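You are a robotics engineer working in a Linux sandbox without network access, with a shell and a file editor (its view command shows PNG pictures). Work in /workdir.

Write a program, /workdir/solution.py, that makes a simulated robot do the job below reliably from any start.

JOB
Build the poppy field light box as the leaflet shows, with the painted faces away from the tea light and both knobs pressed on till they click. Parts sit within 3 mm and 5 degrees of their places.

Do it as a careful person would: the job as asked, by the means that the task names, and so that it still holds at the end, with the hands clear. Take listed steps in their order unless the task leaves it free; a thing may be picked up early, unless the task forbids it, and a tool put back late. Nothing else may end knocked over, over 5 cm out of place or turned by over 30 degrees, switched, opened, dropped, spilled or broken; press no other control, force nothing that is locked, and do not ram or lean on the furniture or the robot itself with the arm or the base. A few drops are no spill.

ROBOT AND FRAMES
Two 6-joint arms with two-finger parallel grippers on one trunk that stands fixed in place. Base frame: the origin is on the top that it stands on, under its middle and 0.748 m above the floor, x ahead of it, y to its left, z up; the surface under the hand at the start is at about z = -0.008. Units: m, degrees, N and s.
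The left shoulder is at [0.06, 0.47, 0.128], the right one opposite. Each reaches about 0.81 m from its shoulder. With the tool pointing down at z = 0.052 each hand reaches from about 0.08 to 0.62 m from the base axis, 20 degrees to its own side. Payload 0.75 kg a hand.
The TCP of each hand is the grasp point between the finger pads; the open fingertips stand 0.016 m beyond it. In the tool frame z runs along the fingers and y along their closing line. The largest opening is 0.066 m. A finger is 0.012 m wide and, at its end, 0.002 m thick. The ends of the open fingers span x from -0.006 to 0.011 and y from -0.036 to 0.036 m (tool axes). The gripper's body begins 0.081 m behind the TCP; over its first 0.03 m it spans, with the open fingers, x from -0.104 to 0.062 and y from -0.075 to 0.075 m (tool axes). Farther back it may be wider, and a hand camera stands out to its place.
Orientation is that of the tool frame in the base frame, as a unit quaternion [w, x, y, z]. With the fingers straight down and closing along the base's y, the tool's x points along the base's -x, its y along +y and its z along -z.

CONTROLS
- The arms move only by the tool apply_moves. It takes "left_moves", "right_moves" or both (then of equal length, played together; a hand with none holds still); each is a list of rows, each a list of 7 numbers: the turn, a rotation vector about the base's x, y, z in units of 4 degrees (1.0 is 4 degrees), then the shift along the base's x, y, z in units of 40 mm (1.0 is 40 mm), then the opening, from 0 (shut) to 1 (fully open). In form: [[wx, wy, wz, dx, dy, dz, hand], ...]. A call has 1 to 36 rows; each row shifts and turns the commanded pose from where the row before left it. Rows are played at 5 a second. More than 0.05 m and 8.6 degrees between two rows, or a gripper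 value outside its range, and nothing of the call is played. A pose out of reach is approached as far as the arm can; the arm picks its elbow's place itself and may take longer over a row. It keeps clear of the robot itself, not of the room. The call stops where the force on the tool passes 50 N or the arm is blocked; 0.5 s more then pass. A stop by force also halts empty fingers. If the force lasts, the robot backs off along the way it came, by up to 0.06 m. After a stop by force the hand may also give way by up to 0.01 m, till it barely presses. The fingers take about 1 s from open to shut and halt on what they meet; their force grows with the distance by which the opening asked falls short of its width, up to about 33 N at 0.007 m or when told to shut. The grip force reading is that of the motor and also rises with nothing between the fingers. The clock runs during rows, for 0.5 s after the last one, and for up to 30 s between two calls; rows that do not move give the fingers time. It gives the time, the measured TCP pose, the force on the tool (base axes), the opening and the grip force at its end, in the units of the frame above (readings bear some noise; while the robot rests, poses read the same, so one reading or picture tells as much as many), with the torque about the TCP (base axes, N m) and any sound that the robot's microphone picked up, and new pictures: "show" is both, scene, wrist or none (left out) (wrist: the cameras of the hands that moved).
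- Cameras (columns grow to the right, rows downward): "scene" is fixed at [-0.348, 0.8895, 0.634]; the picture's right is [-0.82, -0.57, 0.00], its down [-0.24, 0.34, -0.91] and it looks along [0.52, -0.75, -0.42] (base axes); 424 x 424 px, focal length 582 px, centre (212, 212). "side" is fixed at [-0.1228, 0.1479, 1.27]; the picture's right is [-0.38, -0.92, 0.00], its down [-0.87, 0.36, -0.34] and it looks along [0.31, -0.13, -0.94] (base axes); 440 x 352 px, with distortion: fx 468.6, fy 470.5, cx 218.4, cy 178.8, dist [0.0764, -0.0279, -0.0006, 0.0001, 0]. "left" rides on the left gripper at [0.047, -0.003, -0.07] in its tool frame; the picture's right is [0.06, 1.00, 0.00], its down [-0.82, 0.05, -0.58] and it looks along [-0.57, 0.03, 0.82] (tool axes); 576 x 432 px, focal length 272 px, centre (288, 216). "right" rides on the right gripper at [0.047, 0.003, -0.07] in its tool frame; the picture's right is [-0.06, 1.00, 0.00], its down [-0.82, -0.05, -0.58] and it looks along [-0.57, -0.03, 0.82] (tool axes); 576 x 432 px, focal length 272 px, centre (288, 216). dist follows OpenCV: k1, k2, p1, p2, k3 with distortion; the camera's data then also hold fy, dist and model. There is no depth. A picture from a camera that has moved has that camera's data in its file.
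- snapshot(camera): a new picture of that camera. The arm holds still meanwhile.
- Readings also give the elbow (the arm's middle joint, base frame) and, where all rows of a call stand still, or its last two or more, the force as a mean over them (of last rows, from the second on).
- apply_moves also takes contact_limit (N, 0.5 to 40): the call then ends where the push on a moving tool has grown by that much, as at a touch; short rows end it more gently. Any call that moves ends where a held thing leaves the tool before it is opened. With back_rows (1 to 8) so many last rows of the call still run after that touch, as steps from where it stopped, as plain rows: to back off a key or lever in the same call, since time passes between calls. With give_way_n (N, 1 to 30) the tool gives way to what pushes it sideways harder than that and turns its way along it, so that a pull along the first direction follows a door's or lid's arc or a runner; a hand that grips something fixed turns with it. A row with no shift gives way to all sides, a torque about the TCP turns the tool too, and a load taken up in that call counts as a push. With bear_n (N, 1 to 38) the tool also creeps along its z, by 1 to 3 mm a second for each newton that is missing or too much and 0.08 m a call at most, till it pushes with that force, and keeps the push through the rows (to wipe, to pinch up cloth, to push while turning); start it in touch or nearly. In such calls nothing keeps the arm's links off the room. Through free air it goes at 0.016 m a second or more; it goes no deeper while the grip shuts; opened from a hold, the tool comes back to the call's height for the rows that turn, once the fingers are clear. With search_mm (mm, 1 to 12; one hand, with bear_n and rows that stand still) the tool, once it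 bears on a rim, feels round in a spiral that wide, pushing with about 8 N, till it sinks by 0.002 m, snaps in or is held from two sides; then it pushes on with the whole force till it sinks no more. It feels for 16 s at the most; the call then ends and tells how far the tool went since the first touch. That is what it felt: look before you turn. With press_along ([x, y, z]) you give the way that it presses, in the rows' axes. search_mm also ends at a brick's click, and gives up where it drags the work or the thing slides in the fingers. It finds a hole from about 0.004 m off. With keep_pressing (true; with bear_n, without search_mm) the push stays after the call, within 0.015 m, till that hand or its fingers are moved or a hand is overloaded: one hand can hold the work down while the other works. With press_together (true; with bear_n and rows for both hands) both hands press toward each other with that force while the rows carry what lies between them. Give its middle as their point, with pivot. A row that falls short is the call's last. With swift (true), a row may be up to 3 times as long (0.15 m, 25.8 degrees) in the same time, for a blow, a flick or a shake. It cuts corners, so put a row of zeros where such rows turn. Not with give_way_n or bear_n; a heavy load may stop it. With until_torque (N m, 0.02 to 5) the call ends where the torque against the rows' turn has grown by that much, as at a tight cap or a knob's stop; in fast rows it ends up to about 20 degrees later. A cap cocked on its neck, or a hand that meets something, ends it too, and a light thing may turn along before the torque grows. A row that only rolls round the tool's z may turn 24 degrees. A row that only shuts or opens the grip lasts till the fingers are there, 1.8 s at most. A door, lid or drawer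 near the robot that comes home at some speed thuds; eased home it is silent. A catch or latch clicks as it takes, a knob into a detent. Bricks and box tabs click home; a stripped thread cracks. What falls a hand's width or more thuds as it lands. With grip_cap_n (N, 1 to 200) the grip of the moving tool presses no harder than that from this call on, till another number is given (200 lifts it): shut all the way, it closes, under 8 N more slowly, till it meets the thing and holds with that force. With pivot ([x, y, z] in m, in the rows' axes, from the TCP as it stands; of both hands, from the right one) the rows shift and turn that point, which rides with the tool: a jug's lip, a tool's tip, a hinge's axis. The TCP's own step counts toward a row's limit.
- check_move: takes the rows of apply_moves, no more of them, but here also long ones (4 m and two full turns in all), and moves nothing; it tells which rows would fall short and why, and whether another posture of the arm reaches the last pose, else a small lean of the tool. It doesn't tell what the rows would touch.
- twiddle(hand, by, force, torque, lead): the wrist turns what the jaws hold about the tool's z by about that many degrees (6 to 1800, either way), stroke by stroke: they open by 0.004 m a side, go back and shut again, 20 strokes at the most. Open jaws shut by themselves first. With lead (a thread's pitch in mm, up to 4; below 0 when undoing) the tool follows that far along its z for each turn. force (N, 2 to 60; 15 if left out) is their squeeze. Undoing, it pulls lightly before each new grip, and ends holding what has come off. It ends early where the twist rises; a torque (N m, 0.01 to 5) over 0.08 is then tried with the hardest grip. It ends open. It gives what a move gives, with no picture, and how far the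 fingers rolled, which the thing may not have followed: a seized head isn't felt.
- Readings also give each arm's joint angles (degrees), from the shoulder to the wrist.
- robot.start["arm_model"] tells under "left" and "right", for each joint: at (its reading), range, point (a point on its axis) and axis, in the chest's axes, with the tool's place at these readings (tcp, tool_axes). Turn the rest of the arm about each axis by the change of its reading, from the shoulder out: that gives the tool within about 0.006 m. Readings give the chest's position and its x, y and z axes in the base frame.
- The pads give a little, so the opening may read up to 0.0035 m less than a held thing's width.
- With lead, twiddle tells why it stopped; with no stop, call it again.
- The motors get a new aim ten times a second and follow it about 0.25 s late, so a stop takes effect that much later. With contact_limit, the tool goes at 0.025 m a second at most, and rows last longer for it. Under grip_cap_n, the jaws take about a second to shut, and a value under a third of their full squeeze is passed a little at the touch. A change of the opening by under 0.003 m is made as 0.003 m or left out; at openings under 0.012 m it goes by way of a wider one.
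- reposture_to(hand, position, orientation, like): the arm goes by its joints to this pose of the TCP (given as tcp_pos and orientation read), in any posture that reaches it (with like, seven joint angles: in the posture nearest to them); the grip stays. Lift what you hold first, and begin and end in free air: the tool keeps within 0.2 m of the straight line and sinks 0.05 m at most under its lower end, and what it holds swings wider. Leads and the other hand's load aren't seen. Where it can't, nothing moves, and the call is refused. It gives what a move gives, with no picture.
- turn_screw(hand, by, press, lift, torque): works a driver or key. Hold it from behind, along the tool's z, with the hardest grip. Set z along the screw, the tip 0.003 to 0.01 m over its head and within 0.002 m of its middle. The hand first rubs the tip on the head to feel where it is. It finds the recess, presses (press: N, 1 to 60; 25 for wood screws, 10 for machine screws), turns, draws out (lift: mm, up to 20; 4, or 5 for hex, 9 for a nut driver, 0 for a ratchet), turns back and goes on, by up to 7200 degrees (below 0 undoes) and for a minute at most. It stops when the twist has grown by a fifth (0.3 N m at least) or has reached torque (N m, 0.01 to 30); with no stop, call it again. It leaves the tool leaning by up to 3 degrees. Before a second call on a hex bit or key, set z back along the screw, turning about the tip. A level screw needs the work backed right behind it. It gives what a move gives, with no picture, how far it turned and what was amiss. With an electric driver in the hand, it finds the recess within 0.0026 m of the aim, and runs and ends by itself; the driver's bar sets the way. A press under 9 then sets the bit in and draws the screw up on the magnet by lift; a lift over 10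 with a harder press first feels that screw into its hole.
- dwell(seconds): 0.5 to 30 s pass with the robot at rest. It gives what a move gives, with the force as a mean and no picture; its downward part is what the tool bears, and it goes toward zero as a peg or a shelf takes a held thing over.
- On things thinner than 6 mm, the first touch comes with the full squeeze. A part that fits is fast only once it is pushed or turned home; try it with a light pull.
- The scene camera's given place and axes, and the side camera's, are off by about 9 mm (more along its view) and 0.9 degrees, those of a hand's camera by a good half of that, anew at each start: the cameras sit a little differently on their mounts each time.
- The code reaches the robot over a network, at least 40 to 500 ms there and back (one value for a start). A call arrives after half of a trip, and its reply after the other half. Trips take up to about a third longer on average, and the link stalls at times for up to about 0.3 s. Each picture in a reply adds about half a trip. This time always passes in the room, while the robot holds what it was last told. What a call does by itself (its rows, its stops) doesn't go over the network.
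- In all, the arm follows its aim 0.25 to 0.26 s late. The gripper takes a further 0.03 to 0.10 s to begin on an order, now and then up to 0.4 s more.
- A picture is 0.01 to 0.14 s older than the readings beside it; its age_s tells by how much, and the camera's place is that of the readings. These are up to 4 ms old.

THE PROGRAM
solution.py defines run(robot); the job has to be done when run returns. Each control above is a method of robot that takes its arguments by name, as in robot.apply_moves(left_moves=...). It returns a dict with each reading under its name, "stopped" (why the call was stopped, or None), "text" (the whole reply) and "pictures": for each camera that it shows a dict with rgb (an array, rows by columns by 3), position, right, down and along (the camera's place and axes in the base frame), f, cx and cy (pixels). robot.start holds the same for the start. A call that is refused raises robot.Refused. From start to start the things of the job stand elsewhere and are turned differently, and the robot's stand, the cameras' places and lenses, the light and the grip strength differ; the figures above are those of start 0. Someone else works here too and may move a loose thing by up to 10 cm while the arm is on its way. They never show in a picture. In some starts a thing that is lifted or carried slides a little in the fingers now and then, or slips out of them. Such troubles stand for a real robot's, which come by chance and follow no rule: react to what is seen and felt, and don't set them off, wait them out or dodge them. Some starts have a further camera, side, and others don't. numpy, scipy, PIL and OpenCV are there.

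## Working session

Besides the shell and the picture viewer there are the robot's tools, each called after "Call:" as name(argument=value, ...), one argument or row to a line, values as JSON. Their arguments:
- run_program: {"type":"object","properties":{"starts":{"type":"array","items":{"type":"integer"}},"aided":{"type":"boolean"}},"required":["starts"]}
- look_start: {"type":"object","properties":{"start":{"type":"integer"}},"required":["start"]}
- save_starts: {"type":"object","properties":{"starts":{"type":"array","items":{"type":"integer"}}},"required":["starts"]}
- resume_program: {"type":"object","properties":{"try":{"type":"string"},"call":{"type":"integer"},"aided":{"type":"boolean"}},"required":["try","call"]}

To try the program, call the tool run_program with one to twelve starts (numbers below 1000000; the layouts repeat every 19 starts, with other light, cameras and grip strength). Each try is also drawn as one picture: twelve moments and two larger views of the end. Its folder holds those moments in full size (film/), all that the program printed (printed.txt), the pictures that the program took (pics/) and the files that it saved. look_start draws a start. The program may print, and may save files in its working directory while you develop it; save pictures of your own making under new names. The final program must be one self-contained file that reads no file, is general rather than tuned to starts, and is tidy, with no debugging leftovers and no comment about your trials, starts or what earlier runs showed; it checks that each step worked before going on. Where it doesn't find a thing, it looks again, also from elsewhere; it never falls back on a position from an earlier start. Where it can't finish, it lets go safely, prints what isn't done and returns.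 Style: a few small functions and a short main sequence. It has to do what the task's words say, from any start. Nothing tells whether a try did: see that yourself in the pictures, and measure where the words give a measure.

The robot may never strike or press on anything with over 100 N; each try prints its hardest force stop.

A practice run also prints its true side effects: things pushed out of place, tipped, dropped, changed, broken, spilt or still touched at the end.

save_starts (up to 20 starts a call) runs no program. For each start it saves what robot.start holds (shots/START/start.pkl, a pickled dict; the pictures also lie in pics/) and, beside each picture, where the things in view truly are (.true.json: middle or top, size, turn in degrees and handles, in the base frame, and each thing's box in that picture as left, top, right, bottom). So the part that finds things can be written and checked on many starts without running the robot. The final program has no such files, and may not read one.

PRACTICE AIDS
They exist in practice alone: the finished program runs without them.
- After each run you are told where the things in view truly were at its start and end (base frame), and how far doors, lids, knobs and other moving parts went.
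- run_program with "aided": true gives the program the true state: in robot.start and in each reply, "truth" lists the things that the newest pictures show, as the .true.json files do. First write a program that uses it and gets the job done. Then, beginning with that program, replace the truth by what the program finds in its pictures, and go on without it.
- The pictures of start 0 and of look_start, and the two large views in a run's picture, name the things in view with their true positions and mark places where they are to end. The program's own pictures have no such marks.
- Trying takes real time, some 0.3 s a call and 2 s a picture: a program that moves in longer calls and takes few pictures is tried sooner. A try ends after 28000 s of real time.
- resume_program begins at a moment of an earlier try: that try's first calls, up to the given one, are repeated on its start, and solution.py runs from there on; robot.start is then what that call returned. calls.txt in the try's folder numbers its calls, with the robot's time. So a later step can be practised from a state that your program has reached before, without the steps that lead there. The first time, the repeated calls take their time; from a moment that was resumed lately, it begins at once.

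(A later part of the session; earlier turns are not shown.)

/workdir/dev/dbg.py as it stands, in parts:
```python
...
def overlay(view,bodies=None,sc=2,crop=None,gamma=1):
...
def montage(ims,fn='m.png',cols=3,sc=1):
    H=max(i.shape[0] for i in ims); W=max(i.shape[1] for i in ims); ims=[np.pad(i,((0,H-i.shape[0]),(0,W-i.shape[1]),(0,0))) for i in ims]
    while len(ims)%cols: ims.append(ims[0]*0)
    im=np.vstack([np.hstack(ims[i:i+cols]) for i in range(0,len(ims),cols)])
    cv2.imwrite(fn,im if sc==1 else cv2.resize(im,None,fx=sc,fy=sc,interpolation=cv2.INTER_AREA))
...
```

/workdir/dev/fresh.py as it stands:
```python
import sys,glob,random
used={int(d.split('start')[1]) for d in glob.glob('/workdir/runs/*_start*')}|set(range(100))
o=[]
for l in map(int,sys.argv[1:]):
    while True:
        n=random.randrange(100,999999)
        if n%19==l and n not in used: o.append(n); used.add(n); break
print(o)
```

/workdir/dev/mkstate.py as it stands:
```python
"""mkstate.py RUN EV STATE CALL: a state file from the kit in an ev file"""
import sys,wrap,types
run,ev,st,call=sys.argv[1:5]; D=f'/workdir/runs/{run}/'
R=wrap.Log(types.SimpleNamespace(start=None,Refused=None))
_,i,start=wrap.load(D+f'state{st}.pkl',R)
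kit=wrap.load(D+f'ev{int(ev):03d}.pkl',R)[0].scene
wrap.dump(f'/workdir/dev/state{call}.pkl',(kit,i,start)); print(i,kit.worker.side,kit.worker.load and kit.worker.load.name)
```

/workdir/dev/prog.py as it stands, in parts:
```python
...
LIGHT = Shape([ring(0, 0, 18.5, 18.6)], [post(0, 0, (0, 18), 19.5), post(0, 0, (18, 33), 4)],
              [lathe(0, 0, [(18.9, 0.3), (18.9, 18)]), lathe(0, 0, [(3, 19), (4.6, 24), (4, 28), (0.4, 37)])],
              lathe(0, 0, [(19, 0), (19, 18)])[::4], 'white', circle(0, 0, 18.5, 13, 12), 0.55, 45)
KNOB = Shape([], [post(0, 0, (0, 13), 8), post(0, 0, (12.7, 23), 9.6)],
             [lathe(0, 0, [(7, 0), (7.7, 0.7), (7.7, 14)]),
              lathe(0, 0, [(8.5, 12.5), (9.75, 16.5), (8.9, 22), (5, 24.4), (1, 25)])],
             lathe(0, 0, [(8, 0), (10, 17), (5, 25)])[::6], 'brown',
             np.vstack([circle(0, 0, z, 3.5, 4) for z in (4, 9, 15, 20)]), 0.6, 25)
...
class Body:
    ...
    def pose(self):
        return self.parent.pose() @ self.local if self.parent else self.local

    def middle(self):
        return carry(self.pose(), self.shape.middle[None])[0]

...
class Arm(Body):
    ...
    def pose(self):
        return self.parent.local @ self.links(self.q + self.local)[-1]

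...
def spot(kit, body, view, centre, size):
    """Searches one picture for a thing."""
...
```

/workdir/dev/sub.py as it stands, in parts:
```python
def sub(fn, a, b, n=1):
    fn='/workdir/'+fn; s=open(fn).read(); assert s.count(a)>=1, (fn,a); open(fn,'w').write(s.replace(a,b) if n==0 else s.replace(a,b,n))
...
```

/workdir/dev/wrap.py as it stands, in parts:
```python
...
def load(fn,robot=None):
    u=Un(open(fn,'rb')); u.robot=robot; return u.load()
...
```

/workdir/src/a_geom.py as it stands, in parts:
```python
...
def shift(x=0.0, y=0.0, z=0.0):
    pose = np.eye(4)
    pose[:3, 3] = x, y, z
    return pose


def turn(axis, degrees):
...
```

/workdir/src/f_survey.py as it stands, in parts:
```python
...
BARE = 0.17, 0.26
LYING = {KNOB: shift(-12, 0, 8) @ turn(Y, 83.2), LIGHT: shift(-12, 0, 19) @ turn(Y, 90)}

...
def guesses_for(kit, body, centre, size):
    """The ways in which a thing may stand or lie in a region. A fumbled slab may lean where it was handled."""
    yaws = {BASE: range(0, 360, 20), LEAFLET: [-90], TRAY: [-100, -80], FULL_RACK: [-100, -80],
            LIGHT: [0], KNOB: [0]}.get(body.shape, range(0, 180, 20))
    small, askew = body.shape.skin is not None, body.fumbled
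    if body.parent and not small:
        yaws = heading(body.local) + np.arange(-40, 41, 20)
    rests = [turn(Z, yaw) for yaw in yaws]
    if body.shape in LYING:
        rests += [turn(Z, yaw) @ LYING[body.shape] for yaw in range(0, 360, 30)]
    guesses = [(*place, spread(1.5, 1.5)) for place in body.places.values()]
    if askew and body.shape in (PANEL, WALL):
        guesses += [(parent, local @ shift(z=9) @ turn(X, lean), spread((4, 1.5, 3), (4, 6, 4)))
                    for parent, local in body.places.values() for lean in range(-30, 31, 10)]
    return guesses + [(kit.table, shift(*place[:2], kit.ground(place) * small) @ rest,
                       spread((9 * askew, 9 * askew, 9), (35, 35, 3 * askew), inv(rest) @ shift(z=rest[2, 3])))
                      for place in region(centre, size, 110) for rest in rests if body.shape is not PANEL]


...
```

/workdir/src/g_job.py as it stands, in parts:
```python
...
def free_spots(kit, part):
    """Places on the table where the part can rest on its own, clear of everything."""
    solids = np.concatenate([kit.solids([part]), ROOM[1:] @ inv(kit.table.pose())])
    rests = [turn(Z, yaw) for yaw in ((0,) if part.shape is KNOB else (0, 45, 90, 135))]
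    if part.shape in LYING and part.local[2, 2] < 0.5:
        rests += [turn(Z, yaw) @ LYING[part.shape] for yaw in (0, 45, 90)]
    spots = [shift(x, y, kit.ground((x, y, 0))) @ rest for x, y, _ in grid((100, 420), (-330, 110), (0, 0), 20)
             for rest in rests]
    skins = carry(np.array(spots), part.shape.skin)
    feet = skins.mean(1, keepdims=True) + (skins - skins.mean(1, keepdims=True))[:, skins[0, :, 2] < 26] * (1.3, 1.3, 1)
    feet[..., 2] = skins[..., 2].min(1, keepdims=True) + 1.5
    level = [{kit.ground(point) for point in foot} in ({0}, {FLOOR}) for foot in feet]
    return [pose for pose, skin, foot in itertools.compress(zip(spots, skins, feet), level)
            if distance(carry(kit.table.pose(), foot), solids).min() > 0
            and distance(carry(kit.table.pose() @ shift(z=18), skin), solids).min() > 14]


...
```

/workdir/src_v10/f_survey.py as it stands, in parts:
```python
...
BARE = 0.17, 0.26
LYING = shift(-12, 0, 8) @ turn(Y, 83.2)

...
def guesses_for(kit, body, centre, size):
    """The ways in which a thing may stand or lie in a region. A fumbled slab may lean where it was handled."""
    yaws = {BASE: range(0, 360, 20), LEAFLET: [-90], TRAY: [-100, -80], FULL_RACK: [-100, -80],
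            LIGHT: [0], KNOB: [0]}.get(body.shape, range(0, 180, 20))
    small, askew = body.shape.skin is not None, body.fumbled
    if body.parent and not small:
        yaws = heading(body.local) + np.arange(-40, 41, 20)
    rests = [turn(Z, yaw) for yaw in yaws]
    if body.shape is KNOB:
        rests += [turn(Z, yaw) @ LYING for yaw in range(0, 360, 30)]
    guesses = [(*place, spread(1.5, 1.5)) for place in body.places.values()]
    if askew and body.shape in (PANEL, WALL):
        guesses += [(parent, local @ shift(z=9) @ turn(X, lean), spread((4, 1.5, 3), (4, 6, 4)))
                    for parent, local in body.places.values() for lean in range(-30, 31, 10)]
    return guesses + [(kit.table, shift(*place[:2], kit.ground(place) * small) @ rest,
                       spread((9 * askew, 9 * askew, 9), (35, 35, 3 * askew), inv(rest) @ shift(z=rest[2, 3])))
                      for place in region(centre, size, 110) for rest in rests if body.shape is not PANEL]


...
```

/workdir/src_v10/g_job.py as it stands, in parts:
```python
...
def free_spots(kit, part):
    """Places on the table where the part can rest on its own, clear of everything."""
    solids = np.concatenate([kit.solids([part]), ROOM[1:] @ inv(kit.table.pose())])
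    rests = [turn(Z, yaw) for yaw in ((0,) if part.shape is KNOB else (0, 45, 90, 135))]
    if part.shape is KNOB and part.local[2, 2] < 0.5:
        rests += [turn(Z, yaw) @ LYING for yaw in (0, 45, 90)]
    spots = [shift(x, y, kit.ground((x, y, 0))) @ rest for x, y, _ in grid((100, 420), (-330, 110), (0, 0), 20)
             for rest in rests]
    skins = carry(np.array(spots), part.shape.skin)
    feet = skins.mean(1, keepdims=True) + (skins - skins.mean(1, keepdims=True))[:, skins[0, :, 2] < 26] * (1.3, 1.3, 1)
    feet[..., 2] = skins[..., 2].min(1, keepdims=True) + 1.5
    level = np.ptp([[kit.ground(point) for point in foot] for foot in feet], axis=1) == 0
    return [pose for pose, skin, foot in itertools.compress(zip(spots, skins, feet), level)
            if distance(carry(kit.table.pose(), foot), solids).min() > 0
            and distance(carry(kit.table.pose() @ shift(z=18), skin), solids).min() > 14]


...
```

```bash
cd /workdir/dev && cat > respot.py <<'E'
"""respot.py RUN ev:size ..."""
from wrap import *
from dbg import *
import glob
ims=[]
for a in sys.argv[2:]:
    e,size,*c=map(int,a.split(':'))
    body,views,*_=load(glob.glob(f'/workdir/runs/{sys.argv[1]}/ev{e:03d}.pkl')[0]); kit=body.scene; t=time.process_time()
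    r=spot(kit,body,views[0],c or body.middle()[:2],size); print(e,r,round(body.match,2),body.middle().round(),'tilt',np.degrees(np.arccos(body.pose()[2,2])).round(),round(time.process_time()-t,1))
    ims.append(overlay(views[0],[body],0.8,None,.8))
montage(ims,'m.png',3)
E
export OMP_NUM_THREADS=1; python respot.py 045_start170956 455:110 459:110 463:110 467:220 471:220 475:220;  python respot.py 045_start871678 218:110 223:110 227:110 232:220 236:220 240:220; python respot.py 045_start149299 60:220:260:0 69:220:260:0 77:220:260:0 85:220:260:0 91:220:260:0 100:220:260:0
```

```text
455 False 0 [348.   2. 143.] tilt 0.0 1.1
459 False 0 [348.   2. 143.] tilt 0.0 1.3
463 False 0 [348.   2. 143.] tilt 0.0 1.4
467 True 0.96 [330. -20. 119.] tilt 80.0 2.4
471 True 0.91 [331. -20. 117.] tilt 88.0 2.3
475 False 0.07 [348.   2. 143.] tilt 0.0 2.8
218 True 0.86 [364. 179.  23.] tilt 84.0 3.0
223 True 0.83 [364. 179.  24.] tilt 86.0 2.8
227 True 0.9 [364. 179.  23.] tilt 80.0 3.0
232 False 0.41 [257.  81. 141.] tilt 0.0 3.4
236 True 0.95 [364. 179.  24.] tilt 82.0 4.1
240 False 0 [257.  81. 141.] tilt 0.0 4.6
60 True 0.86 [359. 125.  16.] tilt 91.0 2.5
69 True 0.92 [361. 124.  17.] tilt 90.0 4.1
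77 False 0.45 [ 443. -124.  171.] tilt 5.0 2.3
85 False 0 [ 443. -124.  171.] tilt 5.0 1.7
91 False 0 [ 443. -124.  171.] tilt 5.0 3.2
100 False 0.3 [ 443. -124.  171.] tilt 5.0 2.8
```

View /workdir/dev/m.png

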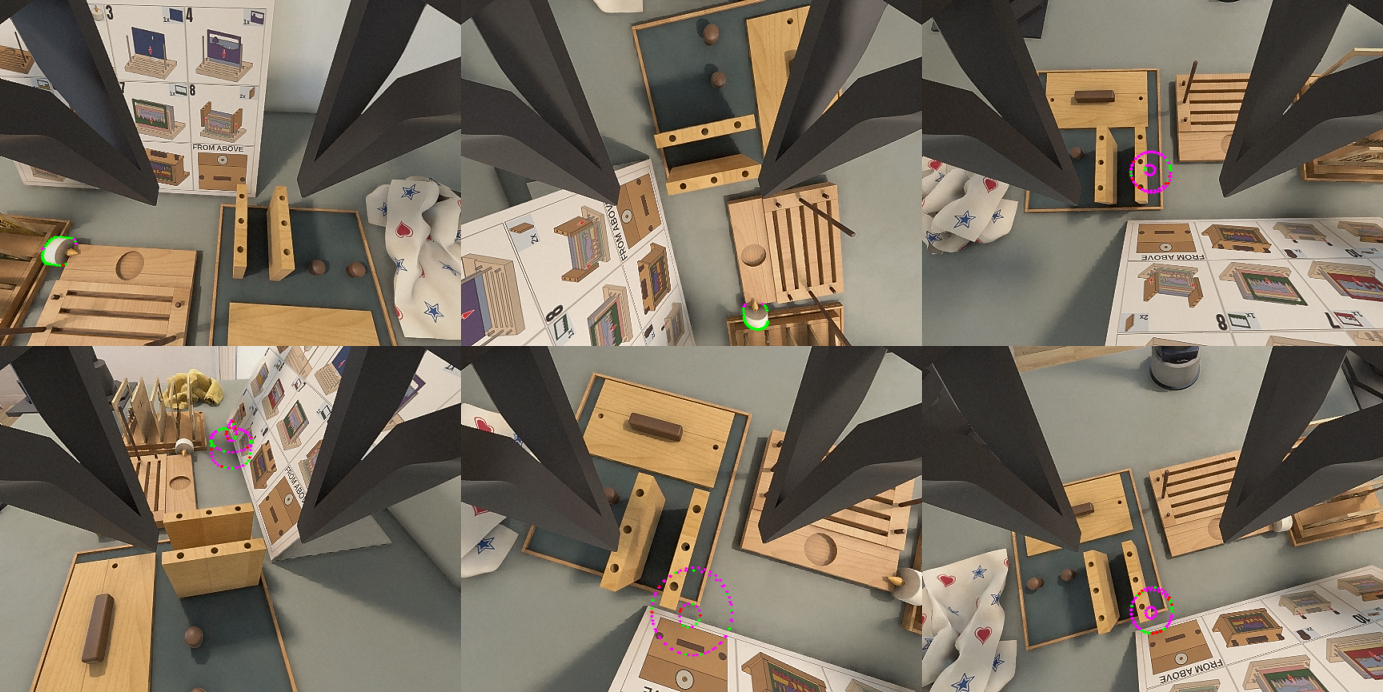

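```bash
cd /workdir/dev && cat > respot2.py <<'E'
from wrap import *
import glob,re
for d in sorted(glob.glob('/workdir/runs/04[245]_*')+glob.glob('/workdir/runs/032_*')):
    res=[]
    for l in open(d+'/dev.txt'):
        if l.startswith('STEP'): break
        m=re.match(r'\s+ev(\d+) c\d+ r G\d+ (ok |BAD) tea light',l)
        if not m: continue
        try: body,views,*_=load(f'{d}/ev{m[1]}.pkl')
        except FileNotFoundError: continue
        kit=body.scene
        r=spot(kit,body,views[0],kit.tray.local[:2,3],110); res.append((m[2].strip(),bool(r),round(float(body.match),2),r and int(np.degrees(np.arccos(min(1,body.pose()[2,2]))))))
    print(d[-12:],res)
E
OMP_NUM_THREADS=1 python respot2.py
```

```text
_start164570 [('ok', True, 0.92, 0)]
_start261250 [('ok', True, 0.94, 0)]
2_start30514 [('ok', True, 0.92, 0)]
_start488340 [('ok', True, 0.96, 0)]
2_start54472 [('ok', True, 0.95, 0)]
_start680599 [('ok', True, 0.93, 0)]
_start813751 [('ok', True, 0.97, 0)]
_start881268 [('ok', True, 0.9, 0)]
_start944762 [('BAD', False, 0.59, np.False_), ('ok', True, 0.98, 0)]
_start989281 [('ok', True, 0.94, 0)]
_start101165 [('ok', True, 0.94, 0)]
_start165049 [('ok', True, 0.95, 0)]
_start486798 [('ok', True, 0.98, 0)]
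_start516455 [('ok', True, 0.88, 0)]
42_start5671 [('ok', True, 0.96, 0)]
_start572319 [('ok', True, 0.98, 0)]
_start608178 [('ok', True, 0.94, 0)]
_start613674 [('ok', True, 0.97, 0)]
_start655713 [('ok', True, 0.98, 0)]
2_start90860 [('ok', True, 1.0, 0)]
_start968257 [('ok', True, 0.97, 0)]
_start987470 [('ok', True, 0.96, 0)]
_start192441 [('ok', True, 0.95, 0)]
_start226828 [('ok', True, 0.89, 0)]
_start392027 [('ok', True, 0.87, 0)]
_start149299 [('ok', True, 0.97, 0)]
_start170956 [('ok', True, 0.88, 0)]
5_start34483 [('ok', True, 0.9, 0)]
_start451758 [('ok', True, 0.95, 0)]
_start465417 [('ok', True, 0.91, 0)]
_start871678 [('ok', True, 0.98, 0)]
```

```bash
cd /workdir/dev; grep " c524 " ../runs/045_start170956/dev.txt | cut -c1-80; grep " c403 " ../runs/045_start871678/dev.txt | cut -c1-80;  grep " c60 " ../runs/045_start149299/dev.txt | cut -c1-80 | head -3; python mkstate.py 045_start170956 455 501 524; python mkstate.py 045_start871678 218 381 403; python mkstate.py 045_start149299 60 47 60; echo '{"state":"/workdir/dev/state60.pkl","upto":1}' > cfg.json
```

```text
  MOVED c524 dark wooden kn [ 63. 300. 110.] at [329. -17. 120.] yaw 33.0 tilt 8
  ev452 c524 r  ok  base [266.  -24.6   0. ] yaw -177.4 tilt 0.0 match 0.89 on t
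  ev453 c524 r  ok  parts board [ 258.  -233.8    0. ] yaw -91.9 tilt 0.0 match 
  ev454 c524 r  ok  panel rack [254.8 219.9  -0. ] yaw -92.2 tilt 0.0 match 0.83
  ev455 c524 r G54 BAD knob [348.1   1.8 135. ] yaw 102.3 tilt 0.2 match 0.00 on
  MOVED c403 dark wooden kn [-11. 463.   9.] at [359. 178.  24.] yaw 146.0 tilt 
  ev214 c403 l  ok  base [254.5  -2.7  -0. ] yaw -107.7 tilt 0.0 match 0.78 on t
  ev215 c403 l  ok  parts board [ 343.6 -253.3    0. ] yaw -95.1 tilt 0.0 match 
  ev216 c403 l  ok  panel rack [368.9 204.5  -0. ] yaw -92.1 tilt 0.0 match 0.98
  ev217 c403 l  ok  knob [103.4  66.7  14. ] yaw -105.5 tilt 83.2 match 0.90 on 
  ev218 c403 l G80 BAD knob [257.   81.3 131.8] yaw -107.8 tilt 0.3 match 0.00 o
  MOVED c60 electric tea l [-109.  400.   -5.] at [365. 108.  15.] yaw -5.0 tilt
  ev052 c60 r  ok  base [303.4   4.6  -0. ] yaw -84.5 tilt 0.0 match 0.96 on tab
  ev053 c60 r  ok  parts board [ 356.1 -228.5    0. ] yaw -84.5 tilt 0.0 match 0
9 right None
9 right None
0 right None
```

Call:
resume_program(
  try="045_start149299",
  call=60,
  aided=true,
)

```text
start 149299: the program ran to its end; ended at 840 s after 205 calls; force stops 2, the hardest at 52 N; side effects: none; picture: runs/046_start149299/film.png
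truly, at the start (base frame, m): grooved base middle [0.308, 0.006, 0.059], turned -84.0 degrees; green grass panel middle [0.344, 0.223, 0.052], turned -87.0 degrees; red poppy panel middle [0.236, 0.218, 0.052], turned -87.0 degrees; yellow wheat panel middle [0.38, 0.225, 0.052], turned -87.0 degrees; purple hill panel middle [0.308, 0.221, 0.052], turned -87.0 degrees; blue sky panel middle [0.272, 0.219, 0.052], turned -87.0 degrees; side wall middle [0.421, -0.139, 0.046], turned -84.0 degrees; side wall middle [0.426, -0.191, 0.046], turned -84.0 degrees; case roof middle [0.294, -0.234, 0.014], turned -84.0 degrees; electric tea light middle [0.474, -0.292, 0.02], turned -74.0 degrees; dark wooden knob middle [0.398, -0.252, 0.014], turned -84.0 degrees; dark wooden knob middle [0.403, -0.305, 0.014], turned -84.0 degrees; cut-out board middle [0.308, 0.221, 0.005], turned -87.0 degrees; light box leaflet middle [0.579, 0.061, 0.128], turned -85.0 degrees; case parts board middle [0.361, -0.227, 0.004], turned -84.0 degrees; napkin middle [0.478, -0.428, 0.023], its own corners [[0.486, -0.348, -0.002], [0.58, -0.468, 0.003], [0.453, -0.533, -0.004], [0.343, -0.396, -0.004]], 31% lying open
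truly, at the end (base frame, m): grooved base middle [0.314, 0.004, 0.059], turned -85.0 degrees; green grass panel middle [0.344, 0.223, 0.052], turned -87.0 degrees; red poppy panel middle [0.236, 0.218, 0.052], turned -87.0 degrees; yellow wheat panel middle [0.38, 0.225, 0.052], turned -87.0 degrees; purple hill panel middle [0.308, 0.221, 0.052], turned -87.0 degrees; blue sky panel middle [0.272, 0.22, 0.052], turned -87.0 degrees; side wall middle [0.421, -0.139, 0.046], turned -84.0 degrees; side wall middle [0.426, -0.191, 0.046], turned -84.0 degrees; case roof middle [0.294, -0.234, 0.014], turned -84.0 degrees; electric tea light middle [0.376, -0.003, 0.02], turned 149.0 degrees; dark wooden knob middle [0.398, -0.252, 0.014], turned -84.0 degrees; dark wooden knob middle [0.403, -0.305, 0.014], turned -84.0 degrees; napkin middle [0.478, -0.428, 0.023], its own corners [[0.486, -0.348, -0.002], [0.58, -0.468, 0.003], [0.453, -0.533, -0.004], [0.343, -0.396, -0.004]], 31% lying open; yellow t-shirt middle [0.369, 0.452, 0.018], its own corners (two of the hem, then the upper outer ends) [[0.346, 0.402, -0.003], [0.31, 0.459, -0.003], [0.335, 0.497, -0.003], [0.444, 0.38, -0.003]], the middle of its top edge [0.359, 0.48, 0.026], 29% lying open; cut-out board middle [0.308, 0.221, 0.005], turned -87.0 degrees; case parts board middle [0.361, -0.227, 0.004], turned -84.0 degrees
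  raise Trouble(f'the {part.name} is not fitted ({why}), nor are the parts after it')
prog.Trouble: the tea light is not fitted (no way to take the tea light to its place), nor are the parts after it

RESULT te14.8/150 bl222.1 pu217.4 ye241.0 re220.4 gr243.8 si261.0 si139.8 ro257.4 kn369.8 kn229.8  clicks 0
calls 265 pics 55 sim 829 real 864 cpu 150
```

```bash
cd /workdir && grep -v "settle\|travel\| ok  \(base\|parts\|panel\|side\|roof\|knob\)" runs/046_start149299/dev.txt | cut -c1-140 | head -50
```

```text
STEP 0 c60 tea light
  ev009 c62 r G54 ok  tea light [ 508.3 -103.5   20.6] yaw 6.1 tilt 100.5 match 0.68 on table n [78] S0 2.4s
  ev010 c62 r  ok  tea light [ 508.3 -103.5   20.3] yaw 6.5 tilt 100.6 match 0.73 on table n [77] S0 0.1s
  TROUBLE 62 no way to take the tea light to its place
  ev018 c64 r G80 ok  tea light [ 474.3 -110.7   17.1] yaw 23.9 tilt 89.6 match 0.67 on table n [75] S0 2.8s
  ev019 c64 r  ok  tea light [ 474.3 -110.7   16.4] yaw 29.1 tilt 89.6 match 0.70 on table n [75] S0 0.1s
  TROUBLE 64 no way to take the tea light to its place
  ev027 c66 r G119 ok  tea light [509.7 -96.8  20.6] yaw 10.3 tilt 91.2 match 0.72 on table n [77] S0 5.5s
  ev028 c66 r  ok  tea light [509.7 -97.4  21.2] yaw 12.5 tilt 91.1 match 0.72 on table n [77] S0 0.1s
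  TROUBLE 66 no way to take the tea light to its place
  ev037 c68 r G54 BAD tea light [509.7 -97.4  21.2] yaw 12.5 tilt 91.1 match 0.00 on table n [83] S0 1.3s
  ev045 c70 r G54 BAD tea light [509.7 -97.4  21.2] yaw 12.5 tilt 91.1 match 0.19 on table n [86] S0 1.7s
  ev053 c72 r G54 BAD tea light [509.7 -97.4  21.2] yaw 12.5 tilt 91.1 match 0.22 on table n [86] S0 2.0s
  ev059 c74 r G119 ok  tea light [360.7 105.7  21.4] yaw -130.9 tilt 90.6 match 0.87 on table n [46] S0 3.3s
  ev060 c74 r  ok  tea light [360.9 105.3  21.9] yaw -144.8 tilt 90.5 match 0.85 on table n [46] S0 0.0s
  TROUBLE 74 no way to take the tea light to its place
  ev067 c77 l G54 ok  tea light [359.7 129.9  25.8] yaw 82.8 tilt 99.8 match 0.77 on table n [56] S0 2.2s
  ev068 c77 l  ok  tea light [359.8 130.7  27.8] yaw 81.1 tilt 99.6 match 0.77 on table n [57] S0 0.0s
PLAN c77 tea light right tilt 50/50 table [ 140. -130.    0.]
  ev069 c80 r  BAD tea light [359.8 130.7  27.8] yaw 81.1 tilt 99.6 match 0.00 on table n [67] S0 0.1s
  ev070 c80 r G15 BAD tea light [359.8 130.7  27.8] yaw 81.1 tilt 99.6 match 0.00 on table n [75] S0 0.7s
  TROUBLE 80 the tea light has moved
  ev076 c84 l G54 ok  tea light [359.7 126.1  20.1] yaw -136.0 tilt 88.6 match 0.88 on table n [58] S0 1.9s
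  ev077 c84 l  ok  tea light [359.7 126.2  20.5] yaw -118.4 tilt 88.5 match 0.87 on table n [58] S0 0.0s
PLAN c84 tea light right tilt 39/50 base [ 0. 54.  9.]
  ev078 c88 r  BAD tea light [359.7 126.2  20.5] yaw -118.4 tilt 88.5 match 0.00 on table n [76] S0 0.1s
  ev079 c88 r G15 ok  tea light [359.6 107.1  20.6] yaw -92.2 tilt 92.2 match 0.81 on table n [56] S0 0.9s
  ev080 c88 r  ok  tea light [359.7 107.1  20.6] yaw -107.7 tilt 92.0 match 0.82 on table n [57] S0 0.0s
  TROUBLE 88 the tea light has moved
PLAN c89 tea light left tilt 2/0 table [ 88. -30.  19.]
  ev081 c94 l  ok  tea light [359.9 106.8  20.9] yaw -111.4 tilt 92.3 match 0.77 on table n [57] S0 0.1s
 squeeze c97 0 -> 36.7 F 4.8
  ev084 c102 r  ok  tea light [13.2 -0.  10.8] yaw -178.8 tilt 90.7 match 0.63 on left tool n [59] S0 0.0s
  ev085 c102 r  ok  tea light [13.4  0.1 10.9] yaw -179.9 tilt 90.6 match 0.66 on left tool n [59] S0 0.0s
  ev086 c102 r  ok  tea light [13.3  0.  11.3] yaw -129.5 tilt 92.4 match 0.68 on left tool n [60] S0 0.0s
 measure c102 in base [  15.2 -216.5  155.9] in tool [13.2 -0.  10.8]
 BIAS light 0 -0.5 -17.7 -0.8
 lower c102 z155.0 err [-0.9 -1.1  0.8] [-0.3 -0.3 -0.4]
 lower c103 z35.0 err [-0.3  0.3 -0.8] [-0.   0.1  0.2]
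  ev089 c105 r+l  ok  tea light [13.1 -0.2 11.1] yaw -179.1 tilt 91.3 match 0.73 on left tool n [53, 45] S0 0.1s
  ev090 c105 r+l  ok  tea light [13.1 -0.2 11. ] yaw -179.2 tilt 91.4 match 0.75 on left tool n [53, 45] S0 0.1s
  ev091 c105 r+l  ok  tea light [13.1 -0.2 11.1] yaw 177.2 tilt 91.5 match 0.73 on left tool n [53, 45] S0 0.1s
 measure c105 in base [  14.4 -217.8   35.3] in tool [13.1 -0.2 11.1]
 BIAS light 1 -0.8 -18.4 -0.2
 lower c105 z33.0 err [-2.3 -0.3 -0.6] [-0.2 -0.4  0.1]
 lower c106 z19.3 err [-0.3  0.1  1.5] [-0.1  0.1 -0.1]
  ev094 c107 r  ok  tea light [13.  -0.2 10.8] yaw -177.5 tilt 90.7 match 0.70 on left tool n [51] S0 0.0s
  ev095 c107 r  ok  tea light [12.7 -0.2 10.4] yaw -2.8 tilt 88.8 match 0.75 on left tool n [51] S0 0.0s
  ev096 c107 r  ok  tea light [12.7 -0.2 10.3] yaw -53.8 tilt 88.3 match 0.75 on left tool n [51] S0 0.0s
 measure c107 in base [  14.3 -215.4   20.3] in tool [12.7 -0.2 10.4]
```

View /workdir/runs/046_start149299/film.png

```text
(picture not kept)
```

```bash
cd /workdir/dev && python - <<'E'
from sub import *
sub('src/f_survey.py',"LYING = {KNOB: shift(-12, 0, 8) @ turn(Y, 83.2), LIGHT: shift(-12, 0, 19) @ turn(Y, 90)}","LYING = shift(-12, 0, 8) @ turn(Y, 83.2)")
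sub('src/f_survey.py',"""    if body.shape in LYING:
        rests += [turn(Z, yaw) @ LYING[body.shape] for""","""    if body.shape is KNOB:
        rests += [turn(Z, yaw) @ LYING for""")
sub('src/g_job.py',"""    if part.shape in LYING and part.local[2, 2] < 0.5:
        rests += [turn(Z, yaw) @ LYING[part.shape] for""","""    if part.shape is KNOB and part.local[2, 2] < 0.5:
        rests += [turn(Z, yaw) @ LYING for""")
E
cd ..; bash dev/build.sh; echo '{"state":"/workdir/dev/state524.pkl"}' > dev/cfg.json
```

```text
(no output)
```

Call:
resume_program(
  try="045_start170956",
  call=524,
  aided=true,
)

```text
start 170956: the program ran to its end; ended at 1923 s after 113 calls; force stops 0; side effects: none; picture: runs/047_start170956/film.png
truly, at the start (base frame, m): grooved base middle [0.272, 0.019, 0.058], turned -173.0 degrees; green grass panel middle [0.287, 0.223, 0.051], turned -92.0 degrees; red poppy panel middle [0.179, 0.226, 0.051], turned -92.0 degrees; yellow wheat panel middle [0.323, 0.222, 0.051], turned -92.0 degrees; purple hill panel middle [0.251, 0.224, 0.051], turned -92.0 degrees; blue sky panel middle [0.215, 0.225, 0.051], turned -92.0 degrees; side wall middle [0.328, -0.148, 0.045], turned -92.0 degrees; side wall middle [0.327, -0.2, 0.045], turned -92.0 degrees; case roof middle [0.19, -0.226, 0.013], turned -92.0 degrees; electric tea light middle [0.324, -0.27, 0.019], turned 46.0 degrees; dark wooden knob middle [0.329, -0.326, 0.01], turned 21.0 degrees; dark wooden knob middle [0.266, -0.317, 0.01], turned -143.0 degrees; case parts board middle [0.258, -0.228, 0.003], turned -92.0 degrees; light box leaflet middle [0.511, 0.022, 0.127], turned -91.0 degrees; cut-out board middle [0.251, 0.224, 0.004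], turned -92.0 degrees; napkin middle [0.348, -0.442, 0.022], its own corners [[0.367, -0.363, -0.003], [0.445, -0.494, 0.002], [0.311, -0.543, -0.005], [0.219, -0.393, -0.005]], 31% lying open
truly, at the end (base frame, m): grooved base middle [0.264, -0.02, 0.058], turned -177.0 degrees; green grass panel middle [0.261, 0.045, 0.053], turned -177.0 degrees; red poppy panel middle [0.261, 0.025, 0.053], turned -177.0 degrees; yellow wheat panel middle [0.264, 0.005, 0.053], turned -177.0 degrees; purple hill panel middle [0.263, -0.015, 0.053], turned -177.0 degrees; blue sky panel middle [0.265, -0.035, 0.053], turned -177.0 degrees; side wall middle [0.343, 0.009, 0.059], turned 3.0 degrees; side wall middle [0.183, 0.001, 0.059], turned -177.0 degrees; case roof middle [0.264, 0.004, 0.116], turned 3.0 degrees; electric tea light middle [0.268, -0.073, 0.021], turned -107.0 degrees; dark wooden knob middle [0.183, 0.001, 0.123], turned 31.0 degrees; dark wooden knob middle [0.343, 0.009, 0.123], turned -146.0 degrees; napkin middle [0.348, -0.442, 0.022], its own corners [[0.367, -0.363, -0.003], [0.445, -0.494, 0.002], [0.311, -0.543, -0.005], [0.219, -0.393, -0.005]], 31% lying open; yellow t-shirt middle [0.351, 0.445, 0.017], its own corners (two of the hem, then the upper outer ends) [[0.322, 0.398, -0.004], [0.294, 0.459, -0.004], [0.323, 0.493, -0.004], [0.417, 0.364, -0.004]], the middle of its top edge [0.344, 0.474, 0.025], 29% lying open; cut-out board middle [0.251, 0.224, 0.004], turned -92.0 degrees; case parts board middle [0.258, -0.23, 0.003], turned -91.0 degrees
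RESULT te2.2 bl0.2 pu0.7 ye1.3 re0.6 gr0.4 si0.5 si0.4 ro1.6 kn0.4 kn0.3  clicks 2
calls 637 pics 33 sim 1922 real 1511 cpu 20
```

```bash
cd /workdir; echo '{"slip":{"panel":0.35,"wall":1},"upto":8,"seed":3}' > dev/cfg.json; python dev/fresh.py 0 3 5 7 10 18; df -h /workdir | tail -1
```

```text
[901949, 305409, 525355, 876857, 370947, 219449]
/dev/vda        252G   40G   42G  49% /
```

Call:
run_program(
  starts=[901949,305409,525355,876857,370947,219449],
  aided=true,
)

```text
start 901949: the program ran to its end; ended at 865 s after 343 calls; force stops 0; side effects: none; picture: runs/048_start901949/film.png
truly, at the start (base frame, m): grooved base middle [0.262, 0.016, 0.055], turned -85.0 degrees; green grass panel middle [0.294, 0.231, 0.048], turned -85.0 degrees; red poppy panel middle [0.186, 0.221, 0.048], turned -85.0 degrees; yellow wheat panel middle [0.33, 0.234, 0.048], turned -85.0 degrees; purple hill panel middle [0.258, 0.227, 0.048], turned -85.0 degrees; blue sky panel middle [0.222, 0.224, 0.048], turned -85.0 degrees; side wall middle [0.358, -0.13, 0.042], turned -88.0 degrees; side wall middle [0.36, -0.182, 0.042], turned -88.0 degrees; case roof middle [0.225, -0.217, 0.01], turned -88.0 degrees; electric tea light middle [0.389, -0.266, 0.016], turned -88.0 degrees; dark wooden knob middle [0.353, -0.217, 0.007], turned 97.0 degrees; dark wooden knob middle [0.33, -0.295, 0.01], turned -88.0 degrees; light box leaflet middle [0.532, 0.031, 0.124], turned -89.0 degrees; cut-out board middle [0.258, 0.227, 0.001], turned -85.0 degrees; case parts board middle [0.293, -0.215, 0.0], turned -88.0 degrees; napkin middle [0.397, -0.422, 0.019], its own corners [[0.41, -0.343, -0.006], [0.497, -0.468, -0.001], [0.366, -0.526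, -0.008], [0.265, -0.382, -0.008]], 31% lying open
truly, at the end (base frame, m): grooved base middle [0.263, 0.015, 0.055], turned -85.0 degrees; green grass panel middle [0.198, 0.009, 0.05], turned -85.0 degrees; red poppy panel middle [0.218, 0.011, 0.05], turned -85.0 degrees; yellow wheat panel middle [0.238, 0.013, 0.05], turned -85.0 degrees; purple hill panel middle [0.258, 0.014, 0.05], turned -85.0 degrees; blue sky panel middle [0.278, 0.016, 0.05], turned -85.0 degrees; side wall middle [0.23, 0.092, 0.056], turned 96.0 degrees; side wall middle [0.244, -0.067, 0.056], turned 95.0 degrees; case roof middle [0.225, -0.217, 0.01], turned -88.0 degrees; electric tea light middle [0.316, 0.02, 0.018], turned 145.0 degrees; dark wooden knob middle [0.357, -0.217, 0.007], turned 32.0 degrees; dark wooden knob middle [0.33, -0.296, 0.01], turned -88.0 degrees; case parts board middle [0.293, -0.215, 0.0], turned -88.0 degrees; yellow t-shirt middle [0.343, 0.463, 0.014], its own corners (two of the hem, then the upper outer ends) [[0.317, 0.414, -0.007], [0.285, 0.474, -0.007], [0.312, 0.51, -0.007], [0.414, 0.387, -0.007]], the middle of its top edge [0.334, 0.491, 0.022], 29% lying open; cut-out board middle [0.258, 0.227, 0.001], turned -85.0 degrees; light box leaflet middle [0.532, 0.031, 0.124], turned -89.0 degrees
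RESULT te1.9 bl0.3 pu0.6 ye0.2 re0.2 gr0.4 si1.3 si1.1 ro252.2 kn352.7/81 kn218.7/81  clicks 0
calls 343 pics 86 sim 858 real 857 cpu 75

start 305409: the program ran to its end; ended at 780 s after 311 calls; force stops 0; side effects: none; picture: runs/048_start305409/film.png
truly, at the start (base frame, m): grooved base middle [0.181, -0.007, 0.061], turned 169.0 degrees; green grass panel middle [0.282, 0.203, 0.054], turned -89.0 degrees; red poppy panel middle [0.174, 0.201, 0.054], turned -89.0 degrees; yellow wheat panel middle [0.318, 0.204, 0.054], turned -89.0 degrees; purple hill panel middle [0.246, 0.202, 0.054], turned -89.0 degrees; blue sky panel middle [0.21, 0.202, 0.054], turned -89.0 degrees; side wall middle [0.342, -0.166, 0.048], turned -89.0 degrees; side wall middle [0.343, -0.218, 0.048], turned -89.0 degrees; case roof middle [0.208, -0.25, 0.016], turned -89.0 degrees; electric tea light middle [0.371, -0.302, 0.022], turned -89.0 degrees; dark wooden knob middle [0.31, -0.276, 0.016], turned -89.0 degrees; dark wooden knob middle [0.312, -0.33, 0.016], turned -89.0 degrees; light box leaflet middle [0.519, -0.053, 0.131], turned -89.0 degrees; case parts board middle [0.276, -0.249, 0.006], turned -89.0 degrees; cut-out board middle [0.246, 0.202, 0.007], turned -89.0 degrees; napkin middle [0.376, -0.458, 0.025], its own corners [[0.391, -0.379, 0.0], [0.475, -0.506, 0.005], [0.344, -0.561, -0.002], [0.244, -0.416, -0.001]], 31% lying open
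truly, at the end (base frame, m): grooved base middle [0.18, -0.007, 0.061], turned 170.0 degrees; green grass panel middle [0.192, 0.057, 0.056], turned 170.0 degrees; red poppy panel middle [0.189, 0.038, 0.056], turned 170.0 degrees; yellow wheat panel middle [0.185, 0.018, 0.056], turned 170.0 degrees; purple hill panel middle [0.18, -0.002, 0.056], turned 170.0 degrees; blue sky panel middle [0.178, -0.018, 0.056], turned 170.0 degrees; side wall middle [0.106, 0.033, 0.062], turned 170.0 degrees; side wall middle [0.263, 0.004, 0.062], turned 170.0 degrees; case roof middle [0.208, -0.25, 0.016], turned -89.0 degrees; electric tea light middle [0.17, -0.059, 0.024], turned -43.0 degrees; dark wooden knob middle [0.31, -0.276, 0.016], turned -89.0 degrees; dark wooden knob middle [0.312, -0.33, 0.016], turned -89.0 degrees; light box leaflet middle [0.519, -0.053, 0.131], turned -89.0 degrees; yellow t-shirt middle [0.336, 0.428, 0.02], its own corners (two of the hem, then the upper outer ends) [[0.309, 0.379, -0.001], [0.278, 0.439, 0.0], [0.306, 0.475, -0.001], [0.405, 0.35, -0.001]], the middle of its top edge [0.328, 0.456, 0.028], 29% lying open; cut-out board middle [0.246, 0.202, 0.007], turned -89.0 degrees; case parts board middle [0.276, -0.249, 0.006], turned -89.0 degrees
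RESULT te2.1 bl3.8/4 pu0.9 ye0.8 re1.4/1 gr0.7 si1.6 si0.4 ro287.7 kn385.3 kn304.2  clicks 0
calls 311 pics 85 sim 775 real 748 cpu 60

start 525355: the program ran to its end; ended at 1274 s after 464 calls; force stops 0; side effects: none; picture: runs/048_start525355/film.png
truly, at the start (base frame, m): grooved base middle [0.315, 0.007, 0.057], turned 88.0 degrees; green grass panel middle [0.317, 0.227, 0.05], turned -90.0 degrees; red poppy panel middle [0.209, 0.228, 0.05], turned -90.0 degrees; yellow wheat panel middle [0.353, 0.227, 0.05], turned -90.0 degrees; purple hill panel middle [0.281, 0.227, 0.05], turned -90.0 degrees; blue sky panel middle [0.245, 0.228, 0.05], turned -90.0 degrees; side wall middle [0.367, -0.143, 0.045], turned -90.0 degrees; side wall middle [0.367, -0.195, 0.045], turned -90.0 degrees; case roof middle [0.231, -0.224, 0.013], turned -90.0 degrees; electric tea light middle [0.393, -0.28, 0.019], turned -90.0 degrees; dark wooden knob middle [0.333, -0.253, 0.013], turned -90.0 degrees; dark wooden knob middle [0.333, -0.307, 0.013], turned -90.0 degrees; cut-out board middle [0.281, 0.227, 0.003], turned -90.0 degrees; light box leaflet middle [0.547, -0.005, 0.127], turned -90.0 degrees; case parts board middle [0.299, -0.225, 0.002], turned -90.0 degrees; napkin middle [0.395, -0.436, 0.022], its own corners [[0.411, -0.357, -0.003], [0.492, -0.486, 0.002], [0.359, -0.538, -0.005], [0.264, -0.39, -0.005]], 31% lying open
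truly, at the end (base frame, m): grooved base middle [0.311, 0.1, 0.057], turned 94.0 degrees; green grass panel middle [0.377, 0.106, 0.052], turned 94.0 degrees; red poppy panel middle [0.357, 0.103, 0.052], turned 94.0 degrees; yellow wheat panel middle [0.34, 0.102, 0.052], turned 94.0 degrees; purple hill panel middle [0.316, 0.1, 0.052], turned 94.0 degrees; blue sky panel middle [0.297, 0.1, 0.052], turned 95.0 degrees; side wall middle [0.33, 0.182, 0.059], turned 95.0 degrees; side wall middle [0.342, 0.023, 0.059], turned -86.0 degrees; case roof middle [0.231, -0.225, 0.013], turned -90.0 degrees; electric tea light middle [0.258, 0.096, 0.021], turned -54.0 degrees; dark wooden knob middle [0.333, -0.254, 0.013], turned -90.0 degrees; dark wooden knob middle [0.332, -0.308, 0.013], turned -90.0 degrees; cut-out board middle [0.273, 0.28, 0.003], turned -86.0 degrees; napkin middle [0.395, -0.436, 0.022], its own corners [[0.411, -0.357, -0.003], [0.492, -0.486, 0.002], [0.359, -0.538, -0.005], [0.264, -0.39, -0.005]], 31% lying open; case parts board middle [0.299, -0.225, 0.002], turned -90.0 degrees; light box leaflet middle [0.547, -0.005, 0.127], turned -90.0 degrees
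RESULT te1.1 bl1.4 pu0.3 ye4.1/4 re1.1 gr1.9 si0.9 si1.4 ro358.0 kn449.0 kn296.8  clicks 0
calls 464 pics 105 sim 1272 real 1227 cpu 81

start 876857: the program ran to its end; ended at 1566 s after 657 calls; force stops 0; side effects: scene hill is still touched; picture: runs/048_start876857/film.png
truly, at the start (base frame, m): grooved base middle [0.224, 0.042, 0.053], turned -13.0 degrees; green grass panel middle [0.251, 0.258, 0.046], turned -89.0 degrees; red poppy panel middle [0.143, 0.255, 0.046], turned -89.0 degrees; yellow wheat panel middle [0.287, 0.259, 0.046], turned -89.0 degrees; purple hill panel middle [0.215, 0.257, 0.046], turned -89.0 degrees; blue sky panel middle [0.179, 0.256, 0.046], turned -89.0 degrees; side wall middle [0.321, -0.132, 0.04], turned -88.0 degrees; side wall middle [0.323, -0.184, 0.04], turned -88.0 degrees; case roof middle [0.188, -0.219, 0.009], turned -88.0 degrees; electric tea light middle [0.343, -0.285, 0.015], turned -173.0 degrees; dark wooden knob middle [0.273, -0.229, 0.006], turned -176.0 degrees; dark wooden knob middle [0.294, -0.297, 0.009], turned -88.0 degrees; light box leaflet middle [0.49, 0.031, 0.123], turned -88.0 degrees; case parts board middle [0.256, -0.217, -0.002], turned -88.0 degrees; cut-out board middle [0.215, 0.257, -0.001], turned -89.0 degrees; yellow t-shirt middle [0.301, 0.461, 0.012], its own corners (two of the hem, then the upper outer ends) [[0.276, 0.412, -0.008], [0.243, 0.472, -0.008], [0.27, 0.508, -0.009], [0.372, 0.386, -0.009]], the middle of its top edge [0.292, 0.49, 0.02], 29% lying open
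truly, at the end (base frame, m): grooved base middle [0.224, 0.042, 0.053], turned -13.0 degrees; green grass panel middle [0.25, 0.262, 0.046], turned -88.0 degrees; red poppy panel middle [0.106, 0.138, 0.006], turned -70.0 degrees; yellow wheat panel middle [0.209, -0.038, 0.012], turned -15.0 degrees; purple hill panel middle [0.217, -0.003, 0.071], turned -12.0 degrees; blue sky panel middle [0.227, 0.057, 0.048], turned -13.0 degrees; side wall middle [0.321, -0.132, 0.04], turned -88.0 degrees; side wall middle [0.323, -0.184, 0.04], turned -88.0 degrees; case roof middle [0.188, -0.219, 0.009], turned -88.0 degrees; electric tea light middle [0.235, 0.095, 0.017], turned 136.0 degrees; dark wooden knob middle [0.272, -0.233, 0.005], turned -110.0 degrees; dark wooden knob middle [0.294, -0.297, 0.009], turned -88.0 degrees; case parts board middle [0.256, -0.217, -0.002], turned -88.0 degrees; light box leaflet middle [0.49, 0.031, 0.123], turned -88.0 degrees; cut-out board middle [0.214, 0.26, -0.001], turned -88.0 degrees; napkin middle [0.361, -0.424, 0.018], its own corners [[0.374, -0.344, -0.008], [0.462, -0.469, -0.003], [0.331, -0.527, -0.01], [0.229, -0.384, -0.009]], 31% lying open
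in install
    raise Trouble(f'the {part.name} is not fitted ({why}), nor are the parts after it')
prog.Trouble: the red panel is not fitted (the red panel does not go in), nor are the parts after it

RESULT te1.4 bl0.5 pu46.6 ye66.9/90 re181.5/100 gr286.2 si246.8 si134.7 ro259.5 kn319.8/81 kn259.8/81  clicks 0
calls 657 pics 154 sim 1565 real 1778 cpu 116

start 370947: the program ran to its end; ended at 1533 s after 655 calls; force stops 0; side effects: scene poppy is still touched; picture: runs/048_start370947/film.png
truly, at the start (base frame, m): grooved base middle [0.217, 0.009, 0.06], turned -90.0 degrees; green grass panel middle [0.256, 0.24, 0.053], turned -90.0 degrees; red poppy panel middle [0.148, 0.24, 0.053], turned -90.0 degrees; yellow wheat panel middle [0.292, 0.241, 0.053], turned -90.0 degrees; purple hill panel middle [0.22, 0.24, 0.053], turned -90.0 degrees; blue sky panel middle [0.184, 0.24, 0.053], turned -90.0 degrees; side wall middle [0.321, -0.144, 0.047], turned -87.0 degrees; side wall middle [0.324, -0.196, 0.047], turned -87.0 degrees; case roof middle [0.19, -0.233, 0.016], turned -87.0 degrees; electric tea light middle [0.364, -0.246, 0.022], turned -72.0 degrees; dark wooden knob middle [0.293, -0.256, 0.016], turned -87.0 degrees; dark wooden knob middle [0.308, -0.325, 0.013], turned 32.0 degrees; light box leaflet middle [0.49, 0.059, 0.13], turned -87.0 degrees; cut-out board middle [0.22, 0.24, 0.006], turned -90.0 degrees; case parts board middle [0.258, -0.23, 0.005], turned -87.0 degrees; napkin middle [0.364, -0.436, 0.025], its own corners [[0.376, -0.356, -0.001], [0.464, -0.481, 0.004], [0.334, -0.54, -0.003], [0.231, -0.397, -0.002]], 31% lying open
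truly, at the end (base frame, m): grooved base middle [0.165, 0.039, 0.06], turned -89.0 degrees; green grass panel middle [0.26, 0.241, 0.053], turned -90.0 degrees; red poppy panel middle [0.077, 0.036, 0.034], turned -89.0 degrees; yellow wheat panel middle [0.165, 0.332, 0.015], turned -124.0 degrees; purple hill panel middle [0.16, 0.039, 0.055], turned -88.0 degrees; blue sky panel middle [0.18, 0.039, 0.055], turned -88.0 degrees; side wall middle [0.321, -0.144, 0.047], turned -87.0 degrees; side wall middle [0.324, -0.196, 0.047], turned -87.0 degrees; case roof middle [0.19, -0.233, 0.016], turned -87.0 degrees; electric tea light middle [0.219, 0.039, 0.024], turned -121.0 degrees; dark wooden knob middle [0.293, -0.256, 0.016], turned -87.0 degrees; dark wooden knob middle [0.311, -0.328, 0.012], turned -33.0 degrees; napkin middle [0.364, -0.436, 0.025], its own corners [[0.376, -0.356, -0.001], [0.464, -0.481, 0.004], [0.334, -0.54, -0.003], [0.231, -0.397, -0.002]], 31% lying open; cut-out board middle [0.22, 0.241, 0.006], turned -90.0 degrees; case parts board middle [0.258, -0.23, 0.005], turned -87.0 degrees; light box leaflet middle [0.49, 0.059, 0.13], turned -87.0 degrees
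 in install
    raise Trouble(f'the {part.name} is not fitted ({why}), nor are the parts after it')
prog.Trouble: the red panel is not fitted (the red panel was not found), nor are the parts after it

RESULT te1.1 bl0.3 pu0.1 ye297.2/96 re47.9/69 gr258.6/4 si320.0 si207.3 ro294.4 kn419.5 kn284.4  clicks 0
calls 655 pics 189 sim 1532 real 1877 cpu 114

start 219449: the program ran to its end; ended at 1479 s after 449 calls; force stops 0; side effects: none; picture: runs/048_start219449/film.png
truly, at the start (base frame, m): grooved base middle [0.291, 0.004, 0.059], turned -3.0 degrees; green grass panel middle [0.273, 0.228, 0.052], turned -96.0 degrees; red poppy panel middle [0.166, 0.24, 0.052], turned -96.0 degrees; yellow wheat panel middle [0.309, 0.224, 0.052], turned -96.0 degrees; purple hill panel middle [0.237, 0.232, 0.052], turned -96.0 degrees; blue sky panel middle [0.201, 0.236, 0.052], turned -96.0 degrees; side wall middle [0.346, -0.136, 0.046], turned -87.0 degrees; side wall middle [0.349, -0.188, 0.046], turned -87.0 degrees; case roof middle [0.215, -0.226, 0.014], turned -87.0 degrees; electric tea light middle [0.393, -0.304, 0.02], turned 162.0 degrees; dark wooden knob middle [0.319, -0.248, 0.014], turned -87.0 degrees; dark wooden knob middle [0.322, -0.302, 0.014], turned -87.0 degrees; case parts board middle [0.283, -0.222, 0.004], turned -87.0 degrees; light box leaflet middle [0.514, 0.028, 0.129], turned -87.0 degrees; cut-out board middle [0.237, 0.232, 0.005], turned -96.0 degrees; napkin middle [0.391, -0.428, 0.023], its own corners [[0.402, -0.348, -0.002], [0.491, -0.471, 0.003], [0.362, -0.532, -0.004], [0.257, -0.39, -0.003]], 31% lying open
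truly, at the end (base frame, m): grooved base middle [0.291, 0.004, 0.059], turned -3.0 degrees; green grass panel middle [0.287, -0.061, 0.054], turned -3.0 degrees; red poppy panel middle [0.289, -0.038, 0.054], turned -3.0 degrees; yellow wheat panel middle [0.29, -0.021, 0.054], turned -3.0 degrees; purple hill panel middle [0.29, -0.001, 0.054], turned -3.0 degrees; blue sky panel middle [0.293, 0.015, 0.054], turned -3.0 degrees; side wall middle [0.211, -0.016, 0.06], turned 177.0 degrees; side wall middle [0.391, 0.286, 0.003], turned -11.0 degrees; case roof middle [0.215, -0.226, 0.014], turned -87.0 degrees; electric tea light middle [0.295, 0.059, 0.022], turned -121.0 degrees; dark wooden knob middle [0.318, -0.248, 0.014], turned -87.0 degrees; dark wooden knob middle [0.321, -0.302, 0.014], turned -87.0 degrees; cut-out board middle [0.235, 0.232, 0.005], turned -96.0 degrees; yellow t-shirt middle [0.319, 0.456, 0.018], its own corners (two of the hem, then the upper outer ends) [[0.295, 0.407, -0.003], [0.261, 0.466, -0.002], [0.288, 0.503, -0.003], [0.391, 0.382, -0.003]], the middle of its top edge [0.31, 0.485, 0.026], 29% lying open; light box leaflet middle [0.525, 0.025, 0.129], turned -89.0 degrees; case parts board middle [0.283, -0.222, 0.004], turned -87.0 degrees
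626, in install
    raise Trouble(f'the {part.name} is not fitted ({why}), nor are the parts after it')
prog.Trouble: the side wall is not fitted (the side wall has moved), nor are the parts after it

RESULT te2.3 bl4.2/4 pu0.7 ye0.3 re3.0/4 gr0.6 si1.5 si158.8 ro241.3 kn278.0 kn253.8  clicks 0
calls 449 pics 138 sim 1477 real 1402 cpu 267
```

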